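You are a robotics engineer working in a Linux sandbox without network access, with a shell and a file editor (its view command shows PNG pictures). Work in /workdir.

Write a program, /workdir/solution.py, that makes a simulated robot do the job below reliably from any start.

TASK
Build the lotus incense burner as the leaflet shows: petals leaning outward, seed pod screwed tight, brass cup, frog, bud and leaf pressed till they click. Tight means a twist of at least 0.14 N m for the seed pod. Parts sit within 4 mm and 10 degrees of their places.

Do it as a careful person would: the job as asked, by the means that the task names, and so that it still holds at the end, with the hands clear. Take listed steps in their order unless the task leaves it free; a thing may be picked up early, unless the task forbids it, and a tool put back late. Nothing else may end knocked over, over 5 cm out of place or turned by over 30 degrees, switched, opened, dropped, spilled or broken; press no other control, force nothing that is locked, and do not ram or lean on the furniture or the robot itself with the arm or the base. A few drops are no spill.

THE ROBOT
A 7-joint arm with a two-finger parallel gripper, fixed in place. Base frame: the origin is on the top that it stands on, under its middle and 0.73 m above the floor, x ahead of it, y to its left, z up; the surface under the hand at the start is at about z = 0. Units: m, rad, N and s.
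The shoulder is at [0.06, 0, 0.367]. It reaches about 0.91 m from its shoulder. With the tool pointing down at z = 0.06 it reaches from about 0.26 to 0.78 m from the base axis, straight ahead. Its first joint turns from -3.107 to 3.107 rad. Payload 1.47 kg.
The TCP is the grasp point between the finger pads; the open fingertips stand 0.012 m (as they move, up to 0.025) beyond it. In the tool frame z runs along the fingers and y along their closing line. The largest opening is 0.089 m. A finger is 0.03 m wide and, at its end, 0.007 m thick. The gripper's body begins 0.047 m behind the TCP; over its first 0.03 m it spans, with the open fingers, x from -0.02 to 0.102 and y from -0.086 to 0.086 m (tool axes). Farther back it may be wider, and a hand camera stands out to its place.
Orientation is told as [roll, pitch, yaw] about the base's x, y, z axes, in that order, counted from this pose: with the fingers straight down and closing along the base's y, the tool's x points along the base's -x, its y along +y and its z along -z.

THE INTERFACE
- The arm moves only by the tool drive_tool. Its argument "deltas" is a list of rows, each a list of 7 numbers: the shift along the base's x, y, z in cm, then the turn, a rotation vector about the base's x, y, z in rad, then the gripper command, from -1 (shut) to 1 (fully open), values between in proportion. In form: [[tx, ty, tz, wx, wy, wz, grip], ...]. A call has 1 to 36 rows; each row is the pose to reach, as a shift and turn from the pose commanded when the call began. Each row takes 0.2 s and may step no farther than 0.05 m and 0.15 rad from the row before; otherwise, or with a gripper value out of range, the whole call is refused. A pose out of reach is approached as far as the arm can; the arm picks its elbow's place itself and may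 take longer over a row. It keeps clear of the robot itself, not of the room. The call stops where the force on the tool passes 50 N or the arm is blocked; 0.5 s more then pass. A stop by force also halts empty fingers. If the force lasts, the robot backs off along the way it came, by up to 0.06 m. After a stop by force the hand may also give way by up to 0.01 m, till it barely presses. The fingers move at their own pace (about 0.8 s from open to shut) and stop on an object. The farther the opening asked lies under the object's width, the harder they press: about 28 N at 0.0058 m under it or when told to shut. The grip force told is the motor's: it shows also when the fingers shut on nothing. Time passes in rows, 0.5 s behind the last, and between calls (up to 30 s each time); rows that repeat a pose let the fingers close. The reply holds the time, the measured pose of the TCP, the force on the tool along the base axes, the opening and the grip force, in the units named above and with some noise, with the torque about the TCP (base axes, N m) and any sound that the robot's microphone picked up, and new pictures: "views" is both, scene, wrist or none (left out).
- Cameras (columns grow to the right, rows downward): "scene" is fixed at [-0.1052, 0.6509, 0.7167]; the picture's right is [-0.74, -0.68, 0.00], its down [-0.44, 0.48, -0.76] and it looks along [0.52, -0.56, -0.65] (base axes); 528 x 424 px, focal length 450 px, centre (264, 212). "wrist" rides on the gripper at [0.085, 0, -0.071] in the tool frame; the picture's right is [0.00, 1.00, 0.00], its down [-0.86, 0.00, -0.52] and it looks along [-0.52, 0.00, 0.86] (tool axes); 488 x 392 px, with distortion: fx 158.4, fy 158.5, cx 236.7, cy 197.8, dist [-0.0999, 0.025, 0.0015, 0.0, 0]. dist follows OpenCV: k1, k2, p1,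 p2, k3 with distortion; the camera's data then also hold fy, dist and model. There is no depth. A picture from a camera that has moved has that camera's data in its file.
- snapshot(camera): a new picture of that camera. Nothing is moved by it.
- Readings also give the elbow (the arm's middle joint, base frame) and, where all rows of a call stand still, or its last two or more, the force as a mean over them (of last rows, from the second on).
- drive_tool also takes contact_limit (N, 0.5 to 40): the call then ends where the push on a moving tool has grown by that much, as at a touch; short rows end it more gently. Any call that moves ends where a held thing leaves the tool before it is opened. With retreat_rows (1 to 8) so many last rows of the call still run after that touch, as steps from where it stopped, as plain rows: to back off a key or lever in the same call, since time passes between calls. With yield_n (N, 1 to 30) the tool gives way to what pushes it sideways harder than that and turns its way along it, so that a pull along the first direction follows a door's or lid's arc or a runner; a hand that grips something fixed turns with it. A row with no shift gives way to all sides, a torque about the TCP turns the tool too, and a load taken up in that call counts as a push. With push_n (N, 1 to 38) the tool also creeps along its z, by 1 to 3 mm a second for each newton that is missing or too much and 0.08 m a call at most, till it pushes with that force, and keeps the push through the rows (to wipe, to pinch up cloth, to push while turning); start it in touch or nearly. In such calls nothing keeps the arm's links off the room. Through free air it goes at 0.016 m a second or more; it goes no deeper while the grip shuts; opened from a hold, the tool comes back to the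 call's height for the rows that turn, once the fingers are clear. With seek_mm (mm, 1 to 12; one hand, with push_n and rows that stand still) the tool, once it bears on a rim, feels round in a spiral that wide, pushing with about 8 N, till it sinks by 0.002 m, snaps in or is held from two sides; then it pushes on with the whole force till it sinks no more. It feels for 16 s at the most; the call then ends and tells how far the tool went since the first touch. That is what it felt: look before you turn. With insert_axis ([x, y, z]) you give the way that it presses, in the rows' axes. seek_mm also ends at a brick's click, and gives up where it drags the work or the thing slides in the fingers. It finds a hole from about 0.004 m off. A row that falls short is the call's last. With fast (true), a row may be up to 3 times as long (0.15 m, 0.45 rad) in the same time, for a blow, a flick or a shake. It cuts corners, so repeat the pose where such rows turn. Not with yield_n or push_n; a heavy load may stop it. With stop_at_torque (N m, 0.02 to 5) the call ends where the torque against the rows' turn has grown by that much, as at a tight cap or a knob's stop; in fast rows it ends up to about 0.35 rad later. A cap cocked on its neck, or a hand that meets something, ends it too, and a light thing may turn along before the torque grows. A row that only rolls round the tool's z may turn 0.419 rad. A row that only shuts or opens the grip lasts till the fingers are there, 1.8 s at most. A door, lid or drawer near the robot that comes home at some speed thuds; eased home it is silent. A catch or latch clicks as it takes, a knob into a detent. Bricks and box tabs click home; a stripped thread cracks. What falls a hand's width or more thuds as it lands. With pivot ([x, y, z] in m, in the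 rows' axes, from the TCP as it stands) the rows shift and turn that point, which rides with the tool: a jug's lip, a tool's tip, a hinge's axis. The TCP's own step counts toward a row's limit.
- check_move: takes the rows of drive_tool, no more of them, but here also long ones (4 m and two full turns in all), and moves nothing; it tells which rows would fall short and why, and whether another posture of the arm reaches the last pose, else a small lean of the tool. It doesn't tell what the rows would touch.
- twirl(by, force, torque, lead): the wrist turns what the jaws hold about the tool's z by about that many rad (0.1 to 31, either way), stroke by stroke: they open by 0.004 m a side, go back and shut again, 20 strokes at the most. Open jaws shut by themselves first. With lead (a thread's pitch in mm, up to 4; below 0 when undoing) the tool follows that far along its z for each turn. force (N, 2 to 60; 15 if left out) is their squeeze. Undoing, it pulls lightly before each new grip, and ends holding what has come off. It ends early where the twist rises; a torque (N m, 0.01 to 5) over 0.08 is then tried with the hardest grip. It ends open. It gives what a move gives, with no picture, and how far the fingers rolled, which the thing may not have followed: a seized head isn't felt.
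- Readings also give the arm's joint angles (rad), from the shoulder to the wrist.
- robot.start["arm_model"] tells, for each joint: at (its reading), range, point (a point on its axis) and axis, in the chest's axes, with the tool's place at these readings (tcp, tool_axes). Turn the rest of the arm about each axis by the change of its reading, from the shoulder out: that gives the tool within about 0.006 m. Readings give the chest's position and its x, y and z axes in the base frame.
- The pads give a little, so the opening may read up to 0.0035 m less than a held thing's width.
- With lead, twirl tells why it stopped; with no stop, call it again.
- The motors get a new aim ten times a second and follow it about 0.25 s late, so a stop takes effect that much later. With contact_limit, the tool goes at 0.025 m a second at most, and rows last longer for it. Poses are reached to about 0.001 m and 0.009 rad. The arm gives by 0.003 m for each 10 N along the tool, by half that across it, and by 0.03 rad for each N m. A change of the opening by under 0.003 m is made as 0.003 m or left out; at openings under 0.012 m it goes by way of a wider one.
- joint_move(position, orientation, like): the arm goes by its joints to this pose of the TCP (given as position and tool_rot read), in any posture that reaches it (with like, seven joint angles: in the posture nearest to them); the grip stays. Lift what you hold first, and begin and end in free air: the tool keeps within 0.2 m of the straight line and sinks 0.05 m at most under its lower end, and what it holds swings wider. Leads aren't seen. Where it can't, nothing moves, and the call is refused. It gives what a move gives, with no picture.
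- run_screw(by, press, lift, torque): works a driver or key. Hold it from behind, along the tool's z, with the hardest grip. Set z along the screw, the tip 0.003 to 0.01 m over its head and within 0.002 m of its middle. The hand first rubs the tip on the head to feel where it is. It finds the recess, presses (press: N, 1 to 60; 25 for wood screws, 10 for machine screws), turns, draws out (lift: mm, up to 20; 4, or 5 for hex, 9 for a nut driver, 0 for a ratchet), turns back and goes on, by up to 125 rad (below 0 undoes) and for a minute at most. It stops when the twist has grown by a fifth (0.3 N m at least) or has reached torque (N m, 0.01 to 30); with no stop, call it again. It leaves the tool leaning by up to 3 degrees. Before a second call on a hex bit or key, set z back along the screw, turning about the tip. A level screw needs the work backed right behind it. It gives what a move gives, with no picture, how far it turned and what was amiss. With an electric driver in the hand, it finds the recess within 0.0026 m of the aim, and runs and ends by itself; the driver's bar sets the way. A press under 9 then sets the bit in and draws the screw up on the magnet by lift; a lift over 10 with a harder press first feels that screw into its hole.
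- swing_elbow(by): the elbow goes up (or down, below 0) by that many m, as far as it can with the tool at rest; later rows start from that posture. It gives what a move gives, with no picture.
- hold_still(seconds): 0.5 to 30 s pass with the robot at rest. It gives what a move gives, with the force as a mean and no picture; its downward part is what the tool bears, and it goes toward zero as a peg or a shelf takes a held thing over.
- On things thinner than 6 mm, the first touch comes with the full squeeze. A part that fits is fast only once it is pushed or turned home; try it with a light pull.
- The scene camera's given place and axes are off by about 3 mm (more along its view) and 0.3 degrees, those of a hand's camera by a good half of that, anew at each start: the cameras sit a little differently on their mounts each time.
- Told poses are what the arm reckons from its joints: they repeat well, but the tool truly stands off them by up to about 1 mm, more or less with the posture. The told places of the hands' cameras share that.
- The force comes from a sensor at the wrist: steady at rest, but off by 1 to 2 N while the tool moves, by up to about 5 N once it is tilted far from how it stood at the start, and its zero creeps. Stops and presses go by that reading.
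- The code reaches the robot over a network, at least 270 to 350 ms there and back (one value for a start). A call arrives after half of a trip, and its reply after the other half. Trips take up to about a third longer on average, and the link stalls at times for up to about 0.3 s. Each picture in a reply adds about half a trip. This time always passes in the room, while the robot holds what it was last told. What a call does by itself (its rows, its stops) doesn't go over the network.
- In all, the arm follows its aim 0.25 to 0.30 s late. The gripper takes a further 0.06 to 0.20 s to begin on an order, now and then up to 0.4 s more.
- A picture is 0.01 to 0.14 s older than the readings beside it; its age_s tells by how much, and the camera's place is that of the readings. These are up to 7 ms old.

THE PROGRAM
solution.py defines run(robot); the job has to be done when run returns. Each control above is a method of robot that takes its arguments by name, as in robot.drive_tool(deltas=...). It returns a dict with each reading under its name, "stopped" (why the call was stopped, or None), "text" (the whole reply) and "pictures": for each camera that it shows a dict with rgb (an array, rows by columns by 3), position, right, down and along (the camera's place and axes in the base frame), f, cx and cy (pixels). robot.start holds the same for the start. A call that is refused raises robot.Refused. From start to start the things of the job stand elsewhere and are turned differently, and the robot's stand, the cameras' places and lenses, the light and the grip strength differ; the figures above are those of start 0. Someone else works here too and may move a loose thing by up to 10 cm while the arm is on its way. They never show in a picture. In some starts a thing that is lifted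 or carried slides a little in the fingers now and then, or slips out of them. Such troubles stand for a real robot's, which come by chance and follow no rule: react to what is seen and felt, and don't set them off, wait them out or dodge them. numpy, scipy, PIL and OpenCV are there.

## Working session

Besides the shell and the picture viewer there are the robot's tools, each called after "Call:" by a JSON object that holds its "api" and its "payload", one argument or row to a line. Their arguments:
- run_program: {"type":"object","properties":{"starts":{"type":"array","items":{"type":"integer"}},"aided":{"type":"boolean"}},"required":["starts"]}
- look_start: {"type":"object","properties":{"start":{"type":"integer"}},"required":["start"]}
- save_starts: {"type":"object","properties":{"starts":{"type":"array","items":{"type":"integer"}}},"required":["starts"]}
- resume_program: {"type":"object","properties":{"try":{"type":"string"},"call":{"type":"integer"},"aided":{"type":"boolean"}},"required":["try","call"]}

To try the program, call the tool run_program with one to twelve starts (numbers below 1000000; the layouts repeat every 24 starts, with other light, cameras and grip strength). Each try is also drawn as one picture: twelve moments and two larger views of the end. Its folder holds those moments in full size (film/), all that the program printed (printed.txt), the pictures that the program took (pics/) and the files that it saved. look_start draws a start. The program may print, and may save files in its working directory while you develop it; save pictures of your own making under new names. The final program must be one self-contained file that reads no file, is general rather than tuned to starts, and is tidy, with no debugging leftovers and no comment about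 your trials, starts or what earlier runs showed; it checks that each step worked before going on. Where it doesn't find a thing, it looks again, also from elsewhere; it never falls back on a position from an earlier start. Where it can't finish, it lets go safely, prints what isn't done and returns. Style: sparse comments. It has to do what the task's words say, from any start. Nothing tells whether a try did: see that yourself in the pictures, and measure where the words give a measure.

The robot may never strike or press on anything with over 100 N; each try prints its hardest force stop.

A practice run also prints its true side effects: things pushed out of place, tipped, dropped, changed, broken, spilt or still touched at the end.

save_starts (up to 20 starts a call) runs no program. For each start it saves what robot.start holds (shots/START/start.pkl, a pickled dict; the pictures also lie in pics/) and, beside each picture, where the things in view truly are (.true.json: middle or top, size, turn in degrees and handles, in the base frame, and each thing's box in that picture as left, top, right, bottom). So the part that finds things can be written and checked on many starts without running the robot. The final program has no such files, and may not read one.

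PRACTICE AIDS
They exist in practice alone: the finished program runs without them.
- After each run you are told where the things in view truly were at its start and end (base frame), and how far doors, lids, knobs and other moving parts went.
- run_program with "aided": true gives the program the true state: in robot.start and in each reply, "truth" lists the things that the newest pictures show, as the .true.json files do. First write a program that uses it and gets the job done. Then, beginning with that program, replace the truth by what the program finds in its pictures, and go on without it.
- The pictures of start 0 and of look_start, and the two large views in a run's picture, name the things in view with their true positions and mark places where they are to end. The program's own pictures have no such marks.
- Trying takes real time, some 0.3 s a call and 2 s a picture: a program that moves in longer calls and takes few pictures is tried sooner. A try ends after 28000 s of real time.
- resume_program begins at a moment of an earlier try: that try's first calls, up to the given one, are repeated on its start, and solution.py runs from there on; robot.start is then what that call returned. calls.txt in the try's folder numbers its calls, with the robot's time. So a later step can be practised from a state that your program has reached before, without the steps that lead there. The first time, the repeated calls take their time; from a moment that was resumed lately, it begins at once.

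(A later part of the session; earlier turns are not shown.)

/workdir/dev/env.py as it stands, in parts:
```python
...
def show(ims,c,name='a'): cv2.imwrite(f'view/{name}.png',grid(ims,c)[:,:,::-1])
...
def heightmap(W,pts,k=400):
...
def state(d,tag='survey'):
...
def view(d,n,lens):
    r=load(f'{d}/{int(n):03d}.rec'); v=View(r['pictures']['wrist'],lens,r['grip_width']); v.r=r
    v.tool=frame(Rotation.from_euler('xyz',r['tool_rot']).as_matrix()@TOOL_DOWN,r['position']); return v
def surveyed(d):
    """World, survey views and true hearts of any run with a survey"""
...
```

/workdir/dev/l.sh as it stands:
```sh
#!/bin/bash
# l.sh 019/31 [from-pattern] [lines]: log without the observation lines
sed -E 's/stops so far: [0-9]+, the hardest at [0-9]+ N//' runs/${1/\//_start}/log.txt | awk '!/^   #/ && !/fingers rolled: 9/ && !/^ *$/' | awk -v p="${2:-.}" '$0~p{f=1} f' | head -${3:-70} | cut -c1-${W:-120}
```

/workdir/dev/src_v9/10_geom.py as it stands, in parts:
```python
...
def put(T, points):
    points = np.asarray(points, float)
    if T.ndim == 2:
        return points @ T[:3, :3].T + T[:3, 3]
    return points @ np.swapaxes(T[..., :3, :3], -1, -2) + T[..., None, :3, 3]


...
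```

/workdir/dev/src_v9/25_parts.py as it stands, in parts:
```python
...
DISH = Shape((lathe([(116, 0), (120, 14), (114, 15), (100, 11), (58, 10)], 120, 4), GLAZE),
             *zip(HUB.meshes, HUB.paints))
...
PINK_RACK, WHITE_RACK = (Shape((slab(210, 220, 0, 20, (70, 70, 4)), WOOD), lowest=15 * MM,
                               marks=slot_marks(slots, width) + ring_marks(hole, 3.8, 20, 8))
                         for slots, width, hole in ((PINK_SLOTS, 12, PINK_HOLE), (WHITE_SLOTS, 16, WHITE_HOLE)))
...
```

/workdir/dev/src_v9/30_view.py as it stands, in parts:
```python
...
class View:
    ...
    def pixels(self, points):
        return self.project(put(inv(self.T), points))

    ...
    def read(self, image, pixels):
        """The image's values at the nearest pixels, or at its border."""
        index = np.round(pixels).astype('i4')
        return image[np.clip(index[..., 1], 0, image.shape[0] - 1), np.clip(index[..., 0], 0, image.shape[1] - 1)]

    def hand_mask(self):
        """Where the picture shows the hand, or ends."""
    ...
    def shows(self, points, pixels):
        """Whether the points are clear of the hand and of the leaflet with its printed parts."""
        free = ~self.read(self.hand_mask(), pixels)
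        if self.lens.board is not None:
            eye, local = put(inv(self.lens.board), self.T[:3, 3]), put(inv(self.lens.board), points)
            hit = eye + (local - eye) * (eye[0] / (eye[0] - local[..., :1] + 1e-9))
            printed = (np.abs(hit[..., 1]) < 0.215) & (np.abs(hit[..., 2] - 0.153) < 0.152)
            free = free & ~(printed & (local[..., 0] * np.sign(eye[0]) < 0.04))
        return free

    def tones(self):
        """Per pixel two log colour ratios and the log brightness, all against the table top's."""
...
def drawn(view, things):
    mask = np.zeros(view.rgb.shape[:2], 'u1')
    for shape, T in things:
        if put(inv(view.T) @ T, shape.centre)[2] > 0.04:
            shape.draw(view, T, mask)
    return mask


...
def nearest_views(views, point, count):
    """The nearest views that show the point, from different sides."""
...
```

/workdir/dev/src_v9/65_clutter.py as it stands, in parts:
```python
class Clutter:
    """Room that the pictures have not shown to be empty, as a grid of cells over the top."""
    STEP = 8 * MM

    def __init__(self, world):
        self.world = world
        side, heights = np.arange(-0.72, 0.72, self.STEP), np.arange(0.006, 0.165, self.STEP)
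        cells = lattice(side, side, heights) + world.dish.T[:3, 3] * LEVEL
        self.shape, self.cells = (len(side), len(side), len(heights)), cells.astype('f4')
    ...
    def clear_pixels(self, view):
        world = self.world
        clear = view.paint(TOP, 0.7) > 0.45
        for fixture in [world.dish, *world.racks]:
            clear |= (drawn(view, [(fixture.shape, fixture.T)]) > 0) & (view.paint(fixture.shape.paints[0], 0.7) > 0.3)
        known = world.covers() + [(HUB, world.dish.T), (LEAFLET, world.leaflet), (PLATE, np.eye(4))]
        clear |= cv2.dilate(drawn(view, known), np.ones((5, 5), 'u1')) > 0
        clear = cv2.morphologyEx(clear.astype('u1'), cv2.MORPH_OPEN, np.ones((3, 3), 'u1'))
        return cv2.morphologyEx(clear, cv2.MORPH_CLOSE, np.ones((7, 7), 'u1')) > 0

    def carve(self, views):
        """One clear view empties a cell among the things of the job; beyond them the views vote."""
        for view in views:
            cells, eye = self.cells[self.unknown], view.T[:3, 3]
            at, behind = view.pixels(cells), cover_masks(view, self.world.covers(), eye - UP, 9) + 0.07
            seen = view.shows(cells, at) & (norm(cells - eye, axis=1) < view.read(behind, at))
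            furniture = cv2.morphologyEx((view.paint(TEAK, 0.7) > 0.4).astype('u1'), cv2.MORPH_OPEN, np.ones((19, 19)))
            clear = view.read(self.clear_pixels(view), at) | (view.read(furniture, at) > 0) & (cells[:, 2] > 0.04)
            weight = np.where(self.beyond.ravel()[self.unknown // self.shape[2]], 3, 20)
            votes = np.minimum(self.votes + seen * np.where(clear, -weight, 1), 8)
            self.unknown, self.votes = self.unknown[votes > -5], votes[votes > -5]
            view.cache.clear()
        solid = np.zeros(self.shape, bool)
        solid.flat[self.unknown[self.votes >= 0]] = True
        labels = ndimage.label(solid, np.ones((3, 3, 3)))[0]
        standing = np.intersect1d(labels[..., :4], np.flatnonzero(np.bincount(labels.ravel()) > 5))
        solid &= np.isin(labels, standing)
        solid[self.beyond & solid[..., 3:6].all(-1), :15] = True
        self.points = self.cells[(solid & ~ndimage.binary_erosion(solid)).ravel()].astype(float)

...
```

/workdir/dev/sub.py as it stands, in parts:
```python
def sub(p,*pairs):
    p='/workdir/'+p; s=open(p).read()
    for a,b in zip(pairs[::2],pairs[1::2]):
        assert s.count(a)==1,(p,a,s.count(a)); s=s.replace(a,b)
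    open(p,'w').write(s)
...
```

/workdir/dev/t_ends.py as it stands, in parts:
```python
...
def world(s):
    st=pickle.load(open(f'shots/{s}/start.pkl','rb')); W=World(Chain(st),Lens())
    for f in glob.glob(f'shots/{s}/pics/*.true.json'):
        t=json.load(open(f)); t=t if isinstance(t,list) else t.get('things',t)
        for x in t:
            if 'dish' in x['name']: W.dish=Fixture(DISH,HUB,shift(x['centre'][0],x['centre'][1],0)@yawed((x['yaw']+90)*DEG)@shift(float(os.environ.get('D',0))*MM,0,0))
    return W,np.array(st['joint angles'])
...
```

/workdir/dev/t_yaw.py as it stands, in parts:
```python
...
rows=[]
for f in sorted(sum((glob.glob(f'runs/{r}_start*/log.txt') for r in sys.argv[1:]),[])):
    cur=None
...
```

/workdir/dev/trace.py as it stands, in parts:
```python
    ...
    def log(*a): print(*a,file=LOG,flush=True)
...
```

View /workdir/view/a.png

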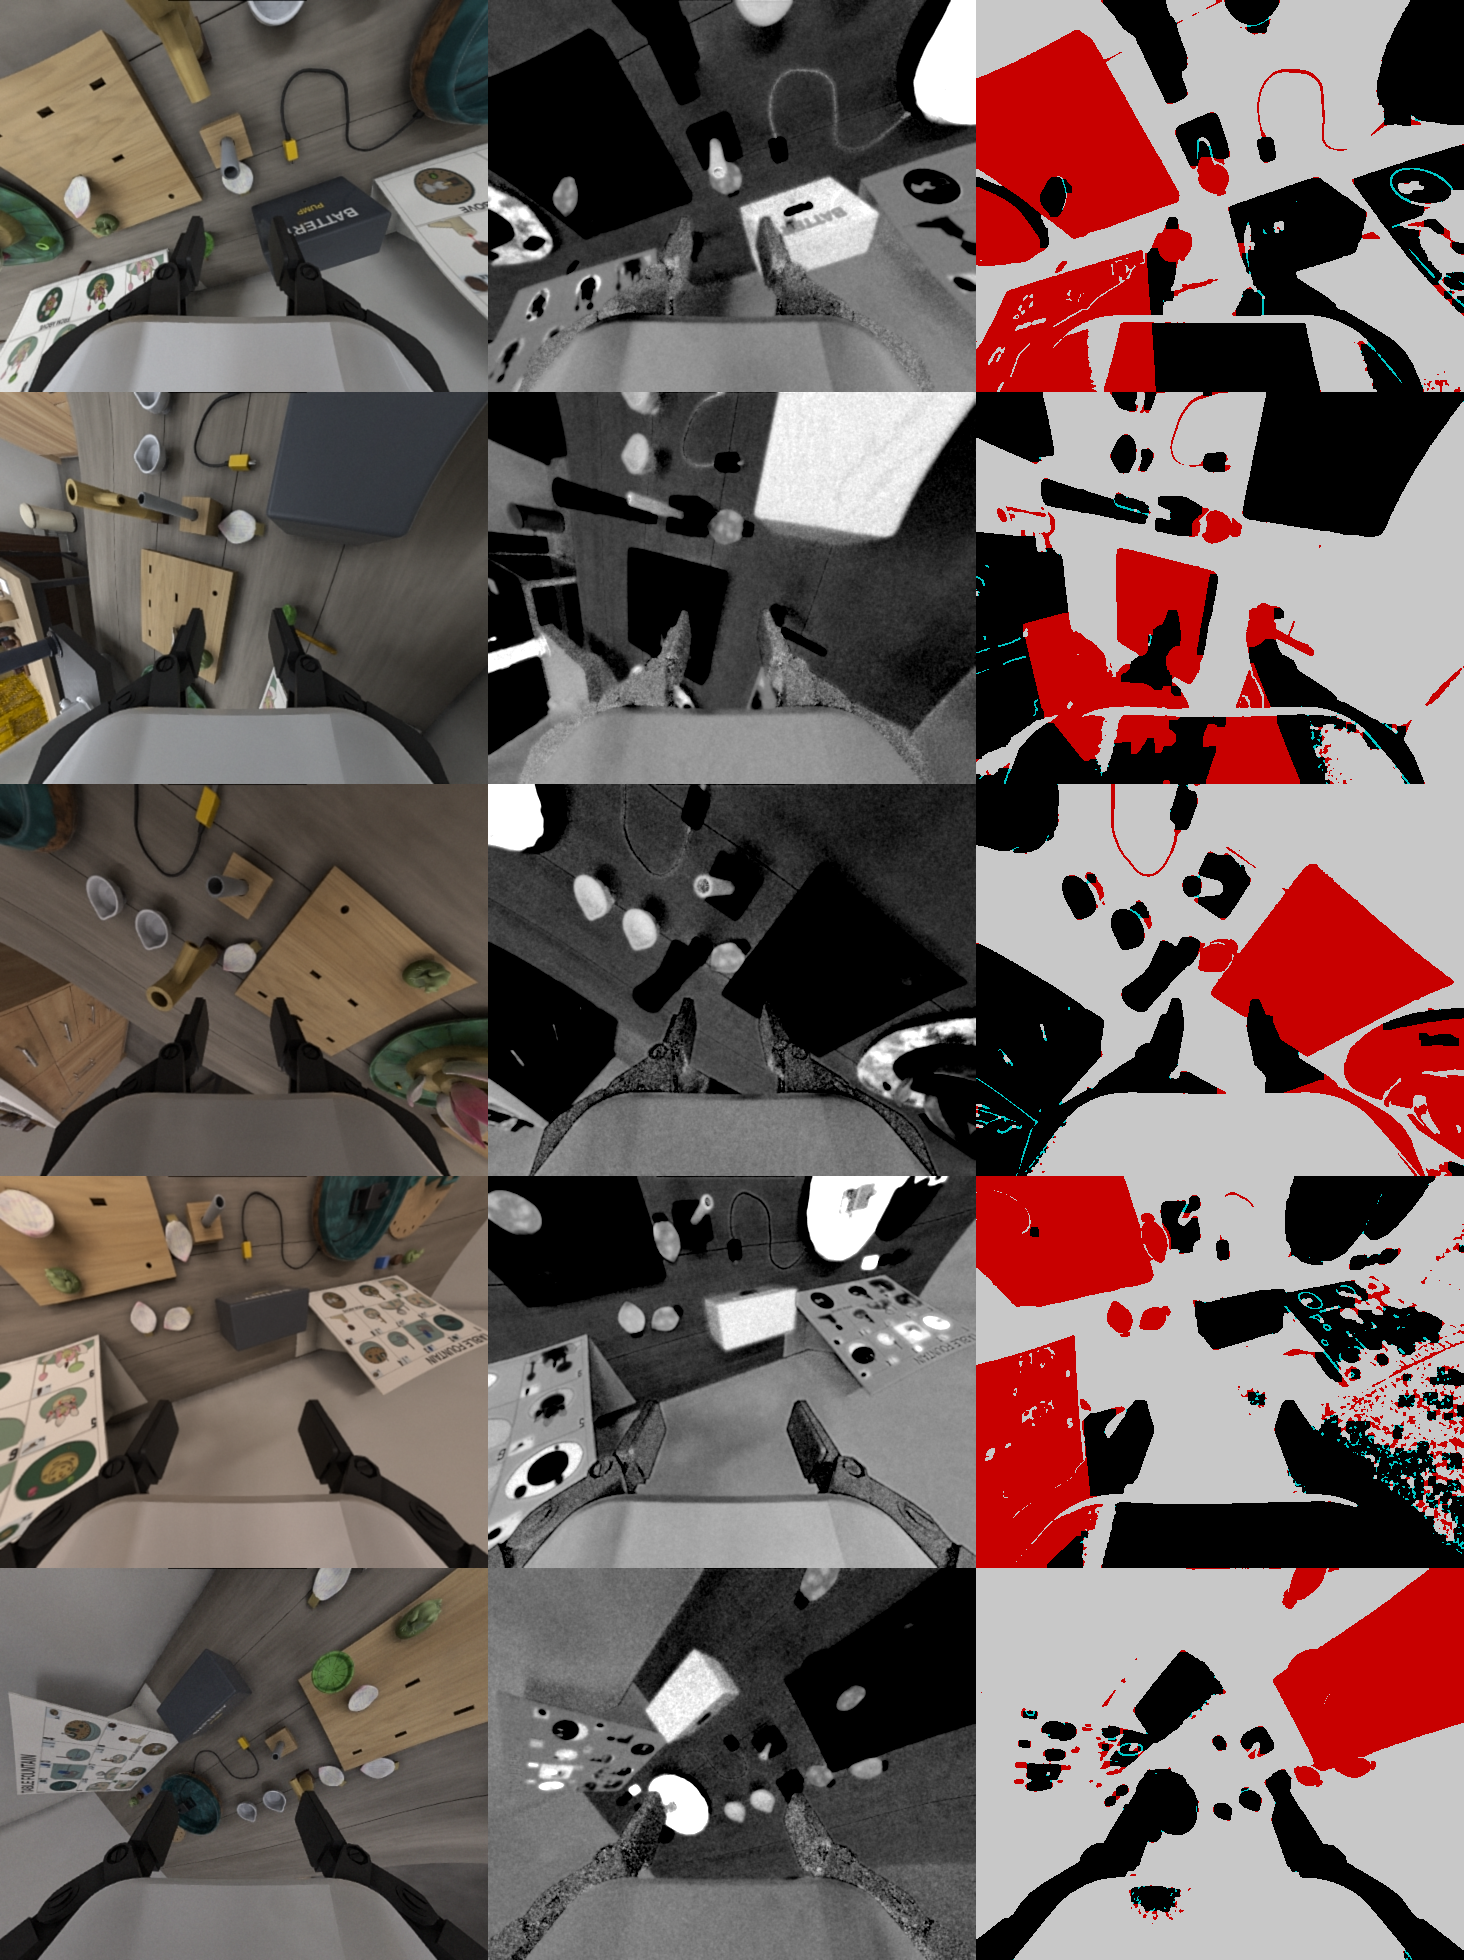

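```bash
cd /workdir; export OMP_NUM_THREADS=1; ls dev/*.py | tr '\n' ' '; ls -t dev/e_*.py | head -3; cat $(ls -t dev/e_*.py | head -1); cat dev/dbg.py | head -40; grep -n "def shows" -A8 dev/src_v8/30_view.py; cat dev/sub.py
```

```text
dev/base.py dev/cam.py dev/dbg.py dev/e_close.py dev/e_collect.py dev/e_jump.py dev/e_late.py dev/e_peck.py dev/e_screw.py dev/env.py dev/f_frog.py dev/f_petal.py dev/f_round.py dev/f_round2.py dev/fit.py dev/fitdish.py dev/fitmodels.py dev/fitpetal.py dev/frogdata.py dev/ins.py dev/lay.py dev/lint.py dev/mid.py dev/near.py dev/obs.py dev/pics.py dev/sheet.py dev/sol_031.py dev/sub.py dev/t81.py dev/t84.py dev/t_bias.py dev/t_cal.py dev/t_chain.py dev/t_col.py dev/t_ends.py dev/t_find.py dev/t_fix.py dev/t_held.py dev/t_lay.py dev/t_mem.py dev/t_plan.py dev/t_route.py dev/t_survey.py dev/t_turn.py dev/t_w.py dev/t_yaw.py dev/trace.py dev/track.py dev/why.py dev/zoom.py dev/e_jump.py
dev/e_close.py
dev/e_screw.py
def run(robot):
    H=Hand(robot); C=H.chain; out=[]
    def go(q,tag=''):
        q=np.array(q,float); T=C.forward(q[None])[0][0]; a,t=H.q.copy(),H.reply['t']
        ang=Rotation.from_matrix(T[:3,:3]@TOOL_DOWN).as_euler('xyz')
        try: H.note(robot.joint_move(position=T[:3,3].tolist(),orientation=ang.tolist(),like=q.tolist()))
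        except robot.Refused as e: out.append((tag,a,q,None,0,str(e))); return
        out.append((tag,a,q,H.q.copy(),H.reply['t']-t,H.reply['text']))
    go([0,-.2,0,1.8,0,1.4,0]); go([-1.3,-.2,0,1.8,0,1.4,0])
    off=np.array([-1.4,0,0,0,0,0,0]); A=np.array([-0.54,0.699,-0.237,0.894,0.101,2.57,-0.052])+off; B=np.array([0.516,-0.069,-0.062,2.115,1.118,1.175,1.253])+off
    go(A); go(B,'AB'); go(A,'BA')
    for s in (.25,.5,.75,1): go(A+s*(B-A),'q')
    rnd=np.random.default_rng(0); S=Space(C)
    go([-1.5,.2,0,1.5,0,1.5,0]); n=0
    for _ in range(3000):
        if n>=60: break
        q=H.q+rnd.normal(0,rnd.choice([.15,.3,.6]),7)*(.7,.5,.5,.6,1.3,1,1.5)
        Q=np.linspace(H.q,q,12); T=C.forward(Q)[0]; b=C.balls(Q)
        if not(-2.0<q[0]<-1.0) or abs(q[2])>.7 or q[1]<-.2 or (q<C.low+.2).any() or (q>C.high-.2).any() or T[:,2,3].min()<.33 or T[-1,2,2]>-.3 or b[...,0].max()>.42 or T[:,0,3].max()>.42 or S.arm_room(Q).min()<.03 or len(H.legs(H.q,q))>1: continue
        go(q); n+=1
    pickle.dump(out,open('out.pkl','wb'))
import pickle, time
np.set_printoptions(precision=2, suppress=True, linewidth=170)
def extra(r): return [l[:230] for l in r['text'].split('\n') if not l.startswith(('t:','position','tool_rot','contact_f','torque','grip_w','grasp_f','joint','elbow','chest','truth'))]
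def brief(tag,r): print(tag,'p',r['position'],'F',r['contact_force'],'T',r['torque'],'w',r['grip_width'],extra(r))
def keep(r,name,**kw):
    d={k:v for k,v in r.items() if k not in('text','pictures')}; d.update(kw)
    d['pictures']={c:{**p,'rgb':cv2.imencode('.png',p['rgb'])[1]} for c,p in r['pictures'].items()}
    pickle.dump(d,open(name+'.rec','wb'))
def load(f):
    d=pickle.load(open(f,'rb'))
    for p in d['pictures'].values():
        if p['rgb'].ndim<3: p['rgb']=cv2.imdecode(p['rgb'],1)
    return d
KINDS={'small pink petal':PINK_PETAL,'large white petal':WHITE_PETAL,'seed pod':POD,'brass incense cup':CUP,'incense cone':CONE,'burner frog':FROG,'lotus bud':BUD,'lotus leaf':LEAF}
def overlay(v,sets,N=260,pad=8):
    allp=np.vstack([s[0] for s in sets]); lo=np.maximum(allp.min(0)-pad,0); hi=np.minimum(allp.max(0)+pad,v.rgb.shape[1::-1])
    c=(lo+hi)/2; half=max((hi-lo).max()/2,10); k=N/(2*half)
    M=np.array([[k,0,N/2-k*c[0]],[0,k,N/2-k*c[1]]])
    im=cv2.warpAffine(np.clip(v.rgb*(125/v.lens.light),0,255).astype('u1'),M,(N,N),flags=cv2.INTER_CUBIC)
    for uv,col in sets:
        for p in uv@M[:,:2].T+M[:,2]: cv2.circle(im,tuple(int(round(x*16)) for x in np.clip(p,-1e4,1e4)),14,col,-1,cv2.LINE_AA,4)
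    return im
def over(v,shape,T,N=260,text='',pad=8):
    P=shape.outline(v,T)[0]
    im=overlay(v,[(v.pixels(put(T,P if len(P) else shape.points[::9])),(255,0,0))],N,pad); cv2.putText(im,text,(2,12),0,.42,(255,255,0),1); return im
71:    def shows(self, points, pixels):
72-        """Whether the points are hidden neither by the hand nor by the leaflet."""
73-        free = ~self.read(self.hand_mask(), pixels)
74-        if self.lens.board is not None:
75-            eye, local = put(inv(self.lens.board), self.T[:3, 3]), put(inv(self.lens.board), points)
76-            hit = eye + (local - eye) * (eye[0] / (eye[0] - local[..., :1] + 1e-9))
77-            free = free & ~((local[..., 0] * eye[0] < 0) & (np.abs(hit[..., 1]) < 0.215) & (hit[..., 2] < 0.305))
78-        return free
79-
def sub(p,*pairs):
    p='/workdir/'+p; s=open(p).read()
    for a,b in zip(pairs[::2],pairs[1::2]):
        assert s.count(a)==1,(p,a,s.count(a)); s=s.replace(a,b)
    open(p,'w').write(s)
def cut(p,a,b,new):
    p='/workdir/'+p; s=open(p).read(); assert s.count(a)==1,(a,s.count(a)); i=s.index(a); j=s.index(b,i) if b else len(s)
    open(p,'w').write(s[:i]+new+s[j:])
```

```bash
cd /workdir; export OMP_NUM_THREADS=1; cat dev/e_late.py | cut -c1-260; python - <<'E'
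exec(open('dev/sub.py').read())
sub('src/30_view.py','def shows(self, points, pixels):','def shows(self, points, pixels, margin=0.04):','np.sign(eye[0]) < 0.04))','np.sign(eye[0]) < margin))')
sub('src/65_clutter.py','view.shows(cells, at) &','view.shows(cells, at, 0) &',
'''        clear |= cv2.dilate(drawn(view, known), np.ones((5, 5), 'u1')) > 0
        clear = cv2.morphologyEx(clear.astype('u1'), cv2.MORPH_OPEN, np.ones((3, 3), 'u1'))
        return cv2.morphologyEx(clear, cv2.MORPH_CLOSE, np.ones((7, 7), 'u1')) > 0
''','''        known = cv2.dilate(drawn(view, known), square(5)) > 0
        clear = cv2.morphologyEx((clear | known).astype('u1'), cv2.MORPH_OPEN, square(3))
        # Slim grey things differ from the top only by being bluer than what is beside them.
        blue = np.maximum(cv2.GaussianBlur(view.tones()[..., 1] - view.tones()[..., 0], (0, 0), 0.8), 0)
        slim = (cv2.morphologyEx(blue, cv2.MORPH_TOPHAT, square(25)) > 0.06) & ~known & ~view.hand_mask()
        slim = cv2.dilate(cv2.morphologyEx(slim.astype('u1'), cv2.MORPH_OPEN, square(2)), square(3))
        return cv2.morphologyEx(clear, cv2.MORPH_CLOSE, square(7)) > slim
''','class Clutter:','''def square(side):
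    return np.ones((side, side), 'u1')


class Clutter:''','cv2.MORPH_OPEN, np.ones((19, 19)))','cv2.MORPH_OPEN, square(19))')
E
cat > dev/t_clut.py <<'E'
exec(open('dev/env.py').read())
ims=[]
for d in sys.argv[2:]:
    d='runs/'+d.replace('/','_start'); W,V,_=surveyed(d); K=Clutter(W); K.carve(V); im=heightmap(W,K.points,400)[20:270,:490].copy(); cv2.putText(im,d[-3:],(2,12),0,.5,(255,255,0),1); ims.append(im)
show(ims,3,sys.argv[1])
E
python dev/t_clut.py a 036/88 036/89 036/90 036/91 036/92 036/93 & python dev/t_clut.py b 036/94 036/95 036/103 036/104 036/105 036/109; wait; python -c "
import cv2,numpy as np; cv2.imwrite('view/a.png',np.vstack([cv2.imread('view/a.png'),cv2.imread('view/b.png')]))"
```

```text
STEPS = STEPS[:2] + STEPS[4:]
```

View /workdir/view/a.png

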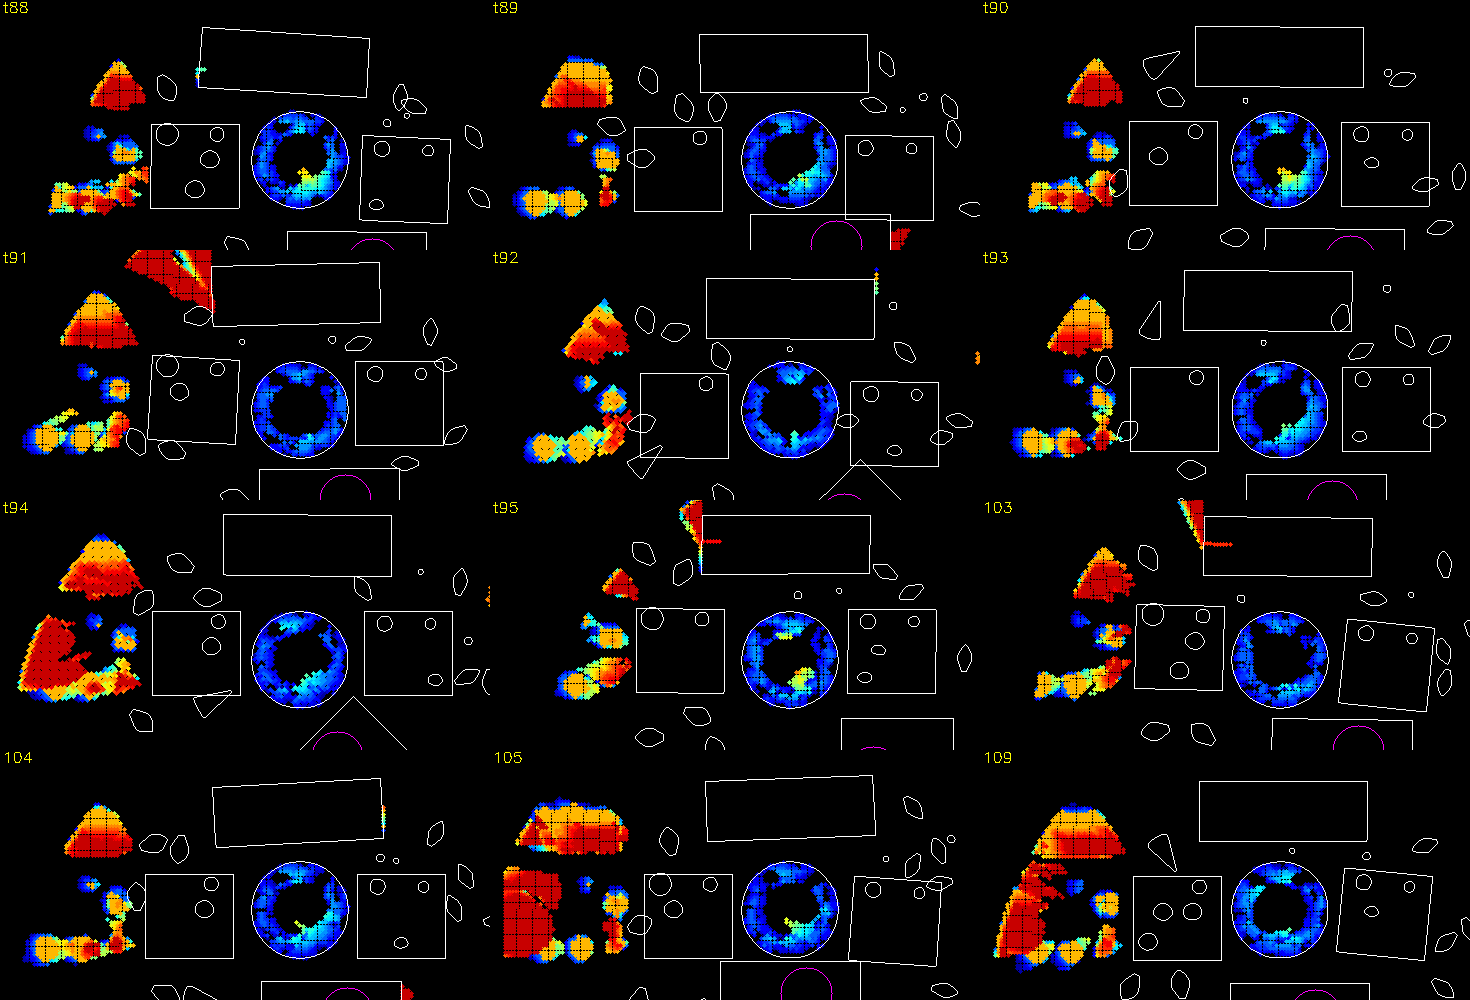

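```bash
cd /workdir; export OMP_NUM_THREADS=1; python - <<'E'
exec(open('dev/sub.py').read())
sub('src/65_clutter.py','''        slim = (cv2.morphologyEx(blue, cv2.MORPH_TOPHAT, square(25)) > 0.06) & ~known & ~view.hand_mask()
        slim = cv2.dilate(cv2.morphologyEx(slim.astype('u1'), cv2.MORPH_OPEN, square(2)), square(3))
        return cv2.morphologyEx(clear, cv2.MORPH_CLOSE, square(7)) > slim
''','''        known |= cv2.dilate(drawn(view, [(DISH, world.dish.T)]), square(7)) > 0
        slim = (cv2.morphologyEx(blue, cv2.MORPH_TOPHAT, square(25)) > 0.05) & ~known & ~view.hand_mask()
        return cv2.morphologyEx(clear, cv2.MORPH_CLOSE, square(7)) > slim
''')
E
cat > dev/t_clut.py <<'E'
exec(open('dev/env.py').read())
import re
ims=[]
for d in sys.argv[2:]:
    d='runs/'+d.replace('/','_start'); W,V,_=surveyed(d); K=Clutter(W); K.carve(V)
    def pic(pts,t):
        im=heightmap(W,pts,600)[120:380,60:305].copy(); cv2.putText(im,d[-3:]+t,(2,12),0,.5,(255,255,0),1); ims.append(im)
    pic(K.points,'')
    tags=re.findall(r'^#(\d+) c\d+ t\d+ white',open(d+'/log.txt').read(),re.M)[:10]
    for t in tags:
        W2,K2=state(d,f'{int(t):03d}'); W.parts,W.racks,W.dish=W2.parts,W2.racks,W2.dish; K.carve([view(d,int(t)-i,W.lens) for i in (2,1)])
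    if tags: pic(K.points,' new'); pic(K2.points,' old')
    else: pic(K.points,''); pic(K.points,'')
show(ims,6,sys.argv[1])
E
python dev/t_clut.py a 036/88 036/89 036/90 036/91 036/93 036/94 & python dev/t_clut.py b 036/95 036/103 036/104 036/105; wait; python -c "
import cv2,numpy as np; cv2.imwrite('view/a.png',np.vstack([cv2.imread('view/a.png'),cv2.imread('view/b.png')]))"
```

```text
(no output)
```

View /workdir/view/a.png

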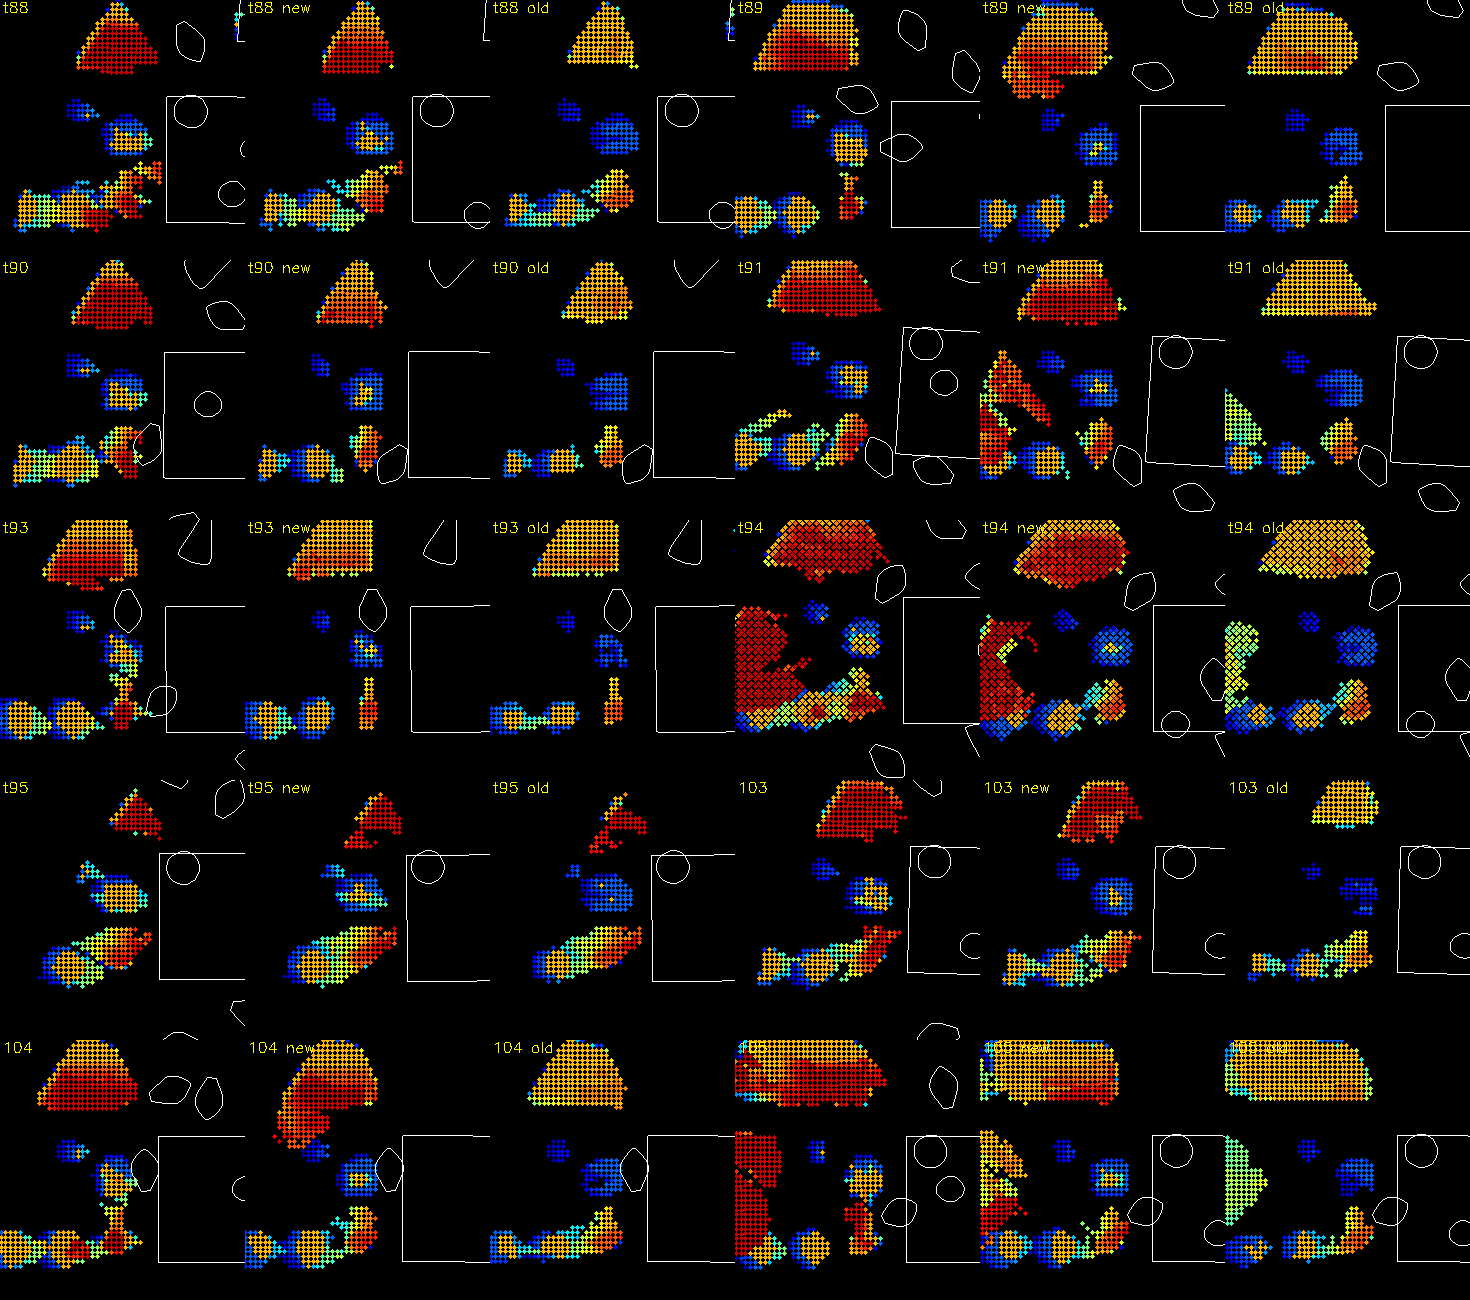

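```bash
cd /workdir; export OMP_NUM_THREADS=1; cat > /tmp/t.py <<'E'
exec(open('dev/env.py').read())
ims=[]
for s in (104,103):
    d=f'runs/036_start{s}'; W,V,_=surveyed(d); K=Clutter(W); K0=state(d)[1]
    r=[x for x in W.racks if x.shape is WHITE_RACK][0]; p=put(r.T,(0.2,0.25,0.14))
    print(s,len(V),len(K0.points),(K0.points[:,2]>0.13).sum(),end=' '); K.carve(V); print(len(K.points),(K.points[:,2]>0.13).sum())
    for v in nearest_views(V,p,3):
        t=v.tones(); blue=np.maximum(cv2.GaussianBlur(t[...,1]-t[...,0],(0,0),.8),0); slim=cv2.morphologyEx(blue,cv2.MORPH_TOPHAT,square(25))>.05
        im=v.rgb.copy(); im[~K.clear_pixels(v)]//=3; im[slim&~v.hand_mask(),0]=255; cv2.circle(im,tuple(int(x) for x in v.pixels(p)),4,(0,255,0)); ims.append(im)
show(ims,3)
E
python /tmp/t.py
```

```text
104 13 27588 6436 26258 5869
103 13 22334 7357 20880 7017
```

View /workdir/view/a.png

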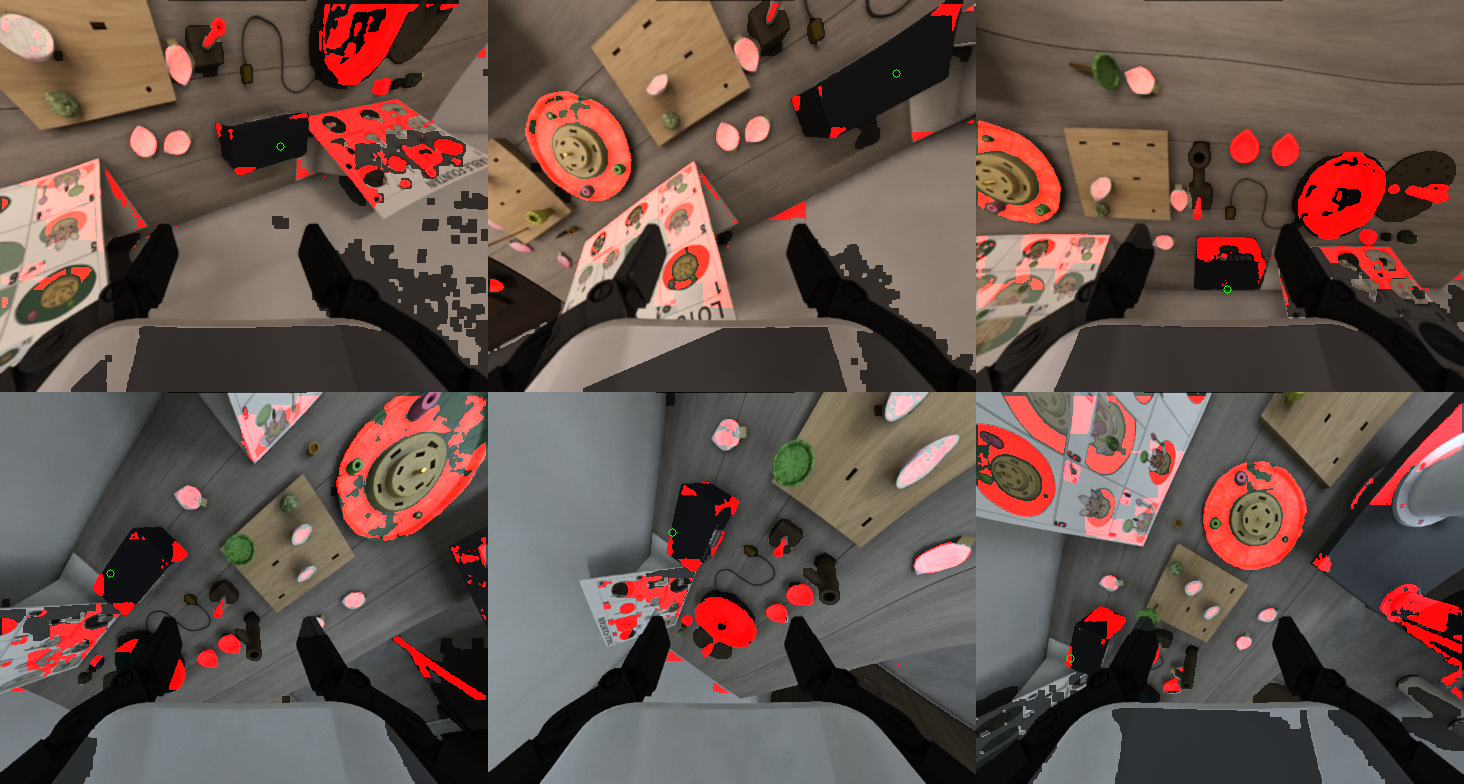

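```bash
cd /workdir; export OMP_NUM_THREADS=1; echo 88; dev/l.sh 036/88 . 34; echo 89; grep -B6 -A4 "stopped on its way" runs/036_start89/log.txt | cut -c1-150; echo 94; grep -v "^   #" runs/036_start94/log.txt | grep -B3 -A1 "does not go in\|met some\|closed to" | cut -c1-110 | head -70
```

```text
88
survey 46.8 2 se91/1 bu80/3 le87/0 fr75/1 pi90/69 pi89/69 pi77/69 pi89/67 pi77/1 wh87/50 wh87/1 wh82/2 wh92/51 wh90/51 b
#15 c32 t71 seed pod 348,-21,20 t1 y-152 m0.88 v2
  plan 0.1 dish 320,184,41 t0 y-6 lean 9 8 pad 0,-0,13  out 1s
  held #18 w36.4 s0.87 0.0,-0.2,13.2 -1,-0,1
  seated #26 s0.73 m0.78/0.76 -0.2,-0.3,5.1 r -0.4,0.1,0.9
#27 c58 t122 seed pod 319,183,46 t0 y-5 m0.78 v2
  down #28 lean 0 part -0.4,-0.2,5.3 r -0.2,0.6,0.9
     fingers rolled: 6.667 stopped: the arm has no room for the strokes
     fingers rolled: 0.0 stopped: the arm has no room for the strokes
     fingers rolled: 0.0 stopped: the arm has no room for the strokes
     fingers rolled: 0.0 stopped: the arm has no room for the strokes
  tight False [0.01, -0.03, 0.0] [-0.5 -0.1  0.6] 25
     out of reach, approached as far as the arm can: row 1 (row 1: the arm would meet the robot's body; short by 0.005 m
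     out of reach, approached as far as the arm can: row 1 (row 1: the arm would meet the robot's body; short by 0.02 m 
! #31 c104 advance the seed pod does not come tight
  seated #33 s0.65 m0.71/0.72 0.2,-0.3,0.1 r -0.2,-0.7,0.4
#34 c108 t347 seed pod 318,185,41 t1 y-6 m0.71 v2
  confirm #35 0.1,0.3,1.0
  down #35 lean 0 part 0.4,1.5,1.5 r 2.7,-0.4,1.4
     fingers rolled: 1.885 stopped: the twist at the wrist rose to the torque asked for
  tight True [-0.01, 0.01, 0.24] [-1.7 -1.5  6.2] 5
TICK seed pod #38 c127 t406
#41 c131 t413 brass cup 412,-34,-1 t3 y124 m0.80 v2
  plan 0.8 dish 318,185,76 t0 y-13 lean 10 8 pad -0,-0,23  out 0s
  held #44 w17.7 s0.75 -0.7,0.1,21.9 0,2,-1
! #48 c149 advance the brass cup slid in the fingers
  replan -0.6 dish 318,185,77 t0 y-13 lean None 14 pad -5,0,26  out 0s
  seated #58 s0.45 m0.56/0.73 0.8,-0.3,5.3 r 3.0,6.3,0.1
#59 c169 t488 brass cup 322,188,82 t49 y-72 m0.73 v2
  plan 7.1 dish 318,185,77 t0 y-13 lean 26 23 pad -8,0,23  in 6s
  held #62 w18.0 s0.36 -7.8,0.7,22.5 3,1,2
! #93 c231 advance the brass cup does not go in
  replan 2.8 spot 119,450,1 t0 y0 lean None 40 pad -7,-0,19  in 1s
#100 c248 t632 brass cup 111,449,-2 t3 y66 m0.60 v2
89
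  held #108 w33.2 s0.76 0.6,0.7,19.5 0,0,0
  refused 67,-220,313 > 126,-274,370 q -69,154,-213,234,96,299,293
  refused 85,-250,341 > 126,-274,370 q -69,154,-213,234,96,299,293
  refused 85,-250,341 > 102,-264,356 q -73,143,-201,233,90,289,277
  refused 103,-264,356 > 126,-274,370 q -69,154,-213,234,96,299,293
     out of reach, approached as far as the arm can: row 1 (row 1: the arm would meet the robot's body; short by 0.009 m and 0.035 rad)
! #108 c314 advance the arm was stopped on its way
  replan 9.0 rack 156,-200,20 t0 y-0 lean None 61 pad 0,0,19  out 11s
   #110 h80.2 0.9,-0.5 r 0.1,0.2,0.1 s93 f92/216 F -1,-1,-2 
   #111 h35.2 0.8,0.1 r -0.2,-0.3,-0.4 s84 f92/235 F 0,-1,-2 
   #112 h17.0 0.0,-0.1 r -0.3,-0.4,0.3 s82 f92/239 F -1,-2,-2 
94
  held #175 w45.2 s0.75 -1.5,0.7,12.6 1,2,-1
  refused 550,-95,379 > 247,-100,225 q 87,-77,-96,274,235,-96,-249
  refused 550,-95,379 > 428,-167,316 q 65,-55,-70,263,182,-52,-249
! #213 c543 advance the white petal does not go in
  replan 2.2 rack 467,40,20 t0 y135 lean None 12 pad -2,-1,15  in 2s
  refused 252,-102,219 > 564,-84,361 q 49,-26,-54,247,132,4,-96
  refused 442,-168,296 > 564,-84,361 q 49,-26,-54,247,132,4,-96
  refused 564,-84,361 > 466,42,219 q 10,6,-6,228,17,96,71
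! #253 c605 advance the white petal does not go in
  replan 5.2 spot 483,113,33 t40 y-40 lean None 24 pad -4,-1,15  in 4s
--
#287 c701 t1540 white petal 481,112,29 t51 y-41 m0.87 v2
  plan 2.4 dish 354,-86,27 t0 y29 lean 63 12 pad -7,-0,20  in 2s
  held #290 w45.2 s0.71 -6.6,0.4,18.8 -1,1,0
! #328 c777 advance the white petal does not go in
  replan 1.6 dish 295,-150,27 t0 y-115 lean None 11 pad -7,1,18  in 2s
! #368 c842 advance the white petal does not go in
  replan 4.3 spot 468,99,32 t52 y-40 lean None 62 pad -6,0,18  in 4s
--
#403 c930 t1996 white petal 467,100,29 t50 y-39 m0.86 v2
  plan 2.7 dish 348,-140,27 t0 y-43 lean 62 12 pad -7,-0,20  in 2s
  held #406 w45.2 s0.71 -6.6,0.5,19.4 -0,0,0
! #407 c950 advance the hand met something
  replan 1.4 dish 306,-64,27 t0 y101 lean None 10 pad -6,0,19  in 2s
! #409 c966 advance the hand met something
  replan 2.1 rack 492,171,20 t0 y135 lean None 11 pad -7,0,19  in 2s
! #428 c995 advance the white petal does not go in
  replan 5.9 spot 467,99,32 t52 y-40 lean None 61 pad -7,-0,19  in 4s
#435 c1019 t2182 white petal 466,99,30 t51 y-41 m0.87 v2
  plan 2.1 rack 519,90,20 t0 y-46 lean 51 0 pad -11,0,16  in 2s
  held #438 w45.2 s0.75 -11.7,0.6,15.2 -0,5,-1
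! #450 c1049 advance the white petal does not go in
  replan 4.3 spot 467,99,32 t52 y-40 lean None 48 pad -11,1,15  in 4s
--
    press 3 576.6,-49.5,9.0 F 0,0,0
#486 c1157 t2458 white petal 556,-72,10 t51 y47 m0.89 v2
  plan 4.0 rack 494,170,20 t0 y-46 lean 27 24 pad -11,0,20  in 2s
! #489 c1171 advance the fingers closed to 33 mm, not on the white petal
#492 c1178 t2502 white petal 558,-74,9 t51 y43 m0.91 v2
--
#581 c1432 t3022 leaf 362,67,26 t89 y157 m0.83 v2
  plan 1.9 dish 407,-120,10 t0 y-43 lean 61 30 pad -8,0,11  out 0s
  held #584 w53.2 s0.54 -7.9,0.0,10.7 1,-1,2
! #613 c1495 advance the leaf does not go in
  replan -0.1 dish 407,-120,11 t0 y-42 lean None 35 pad -7,-0,11  out 0s
```

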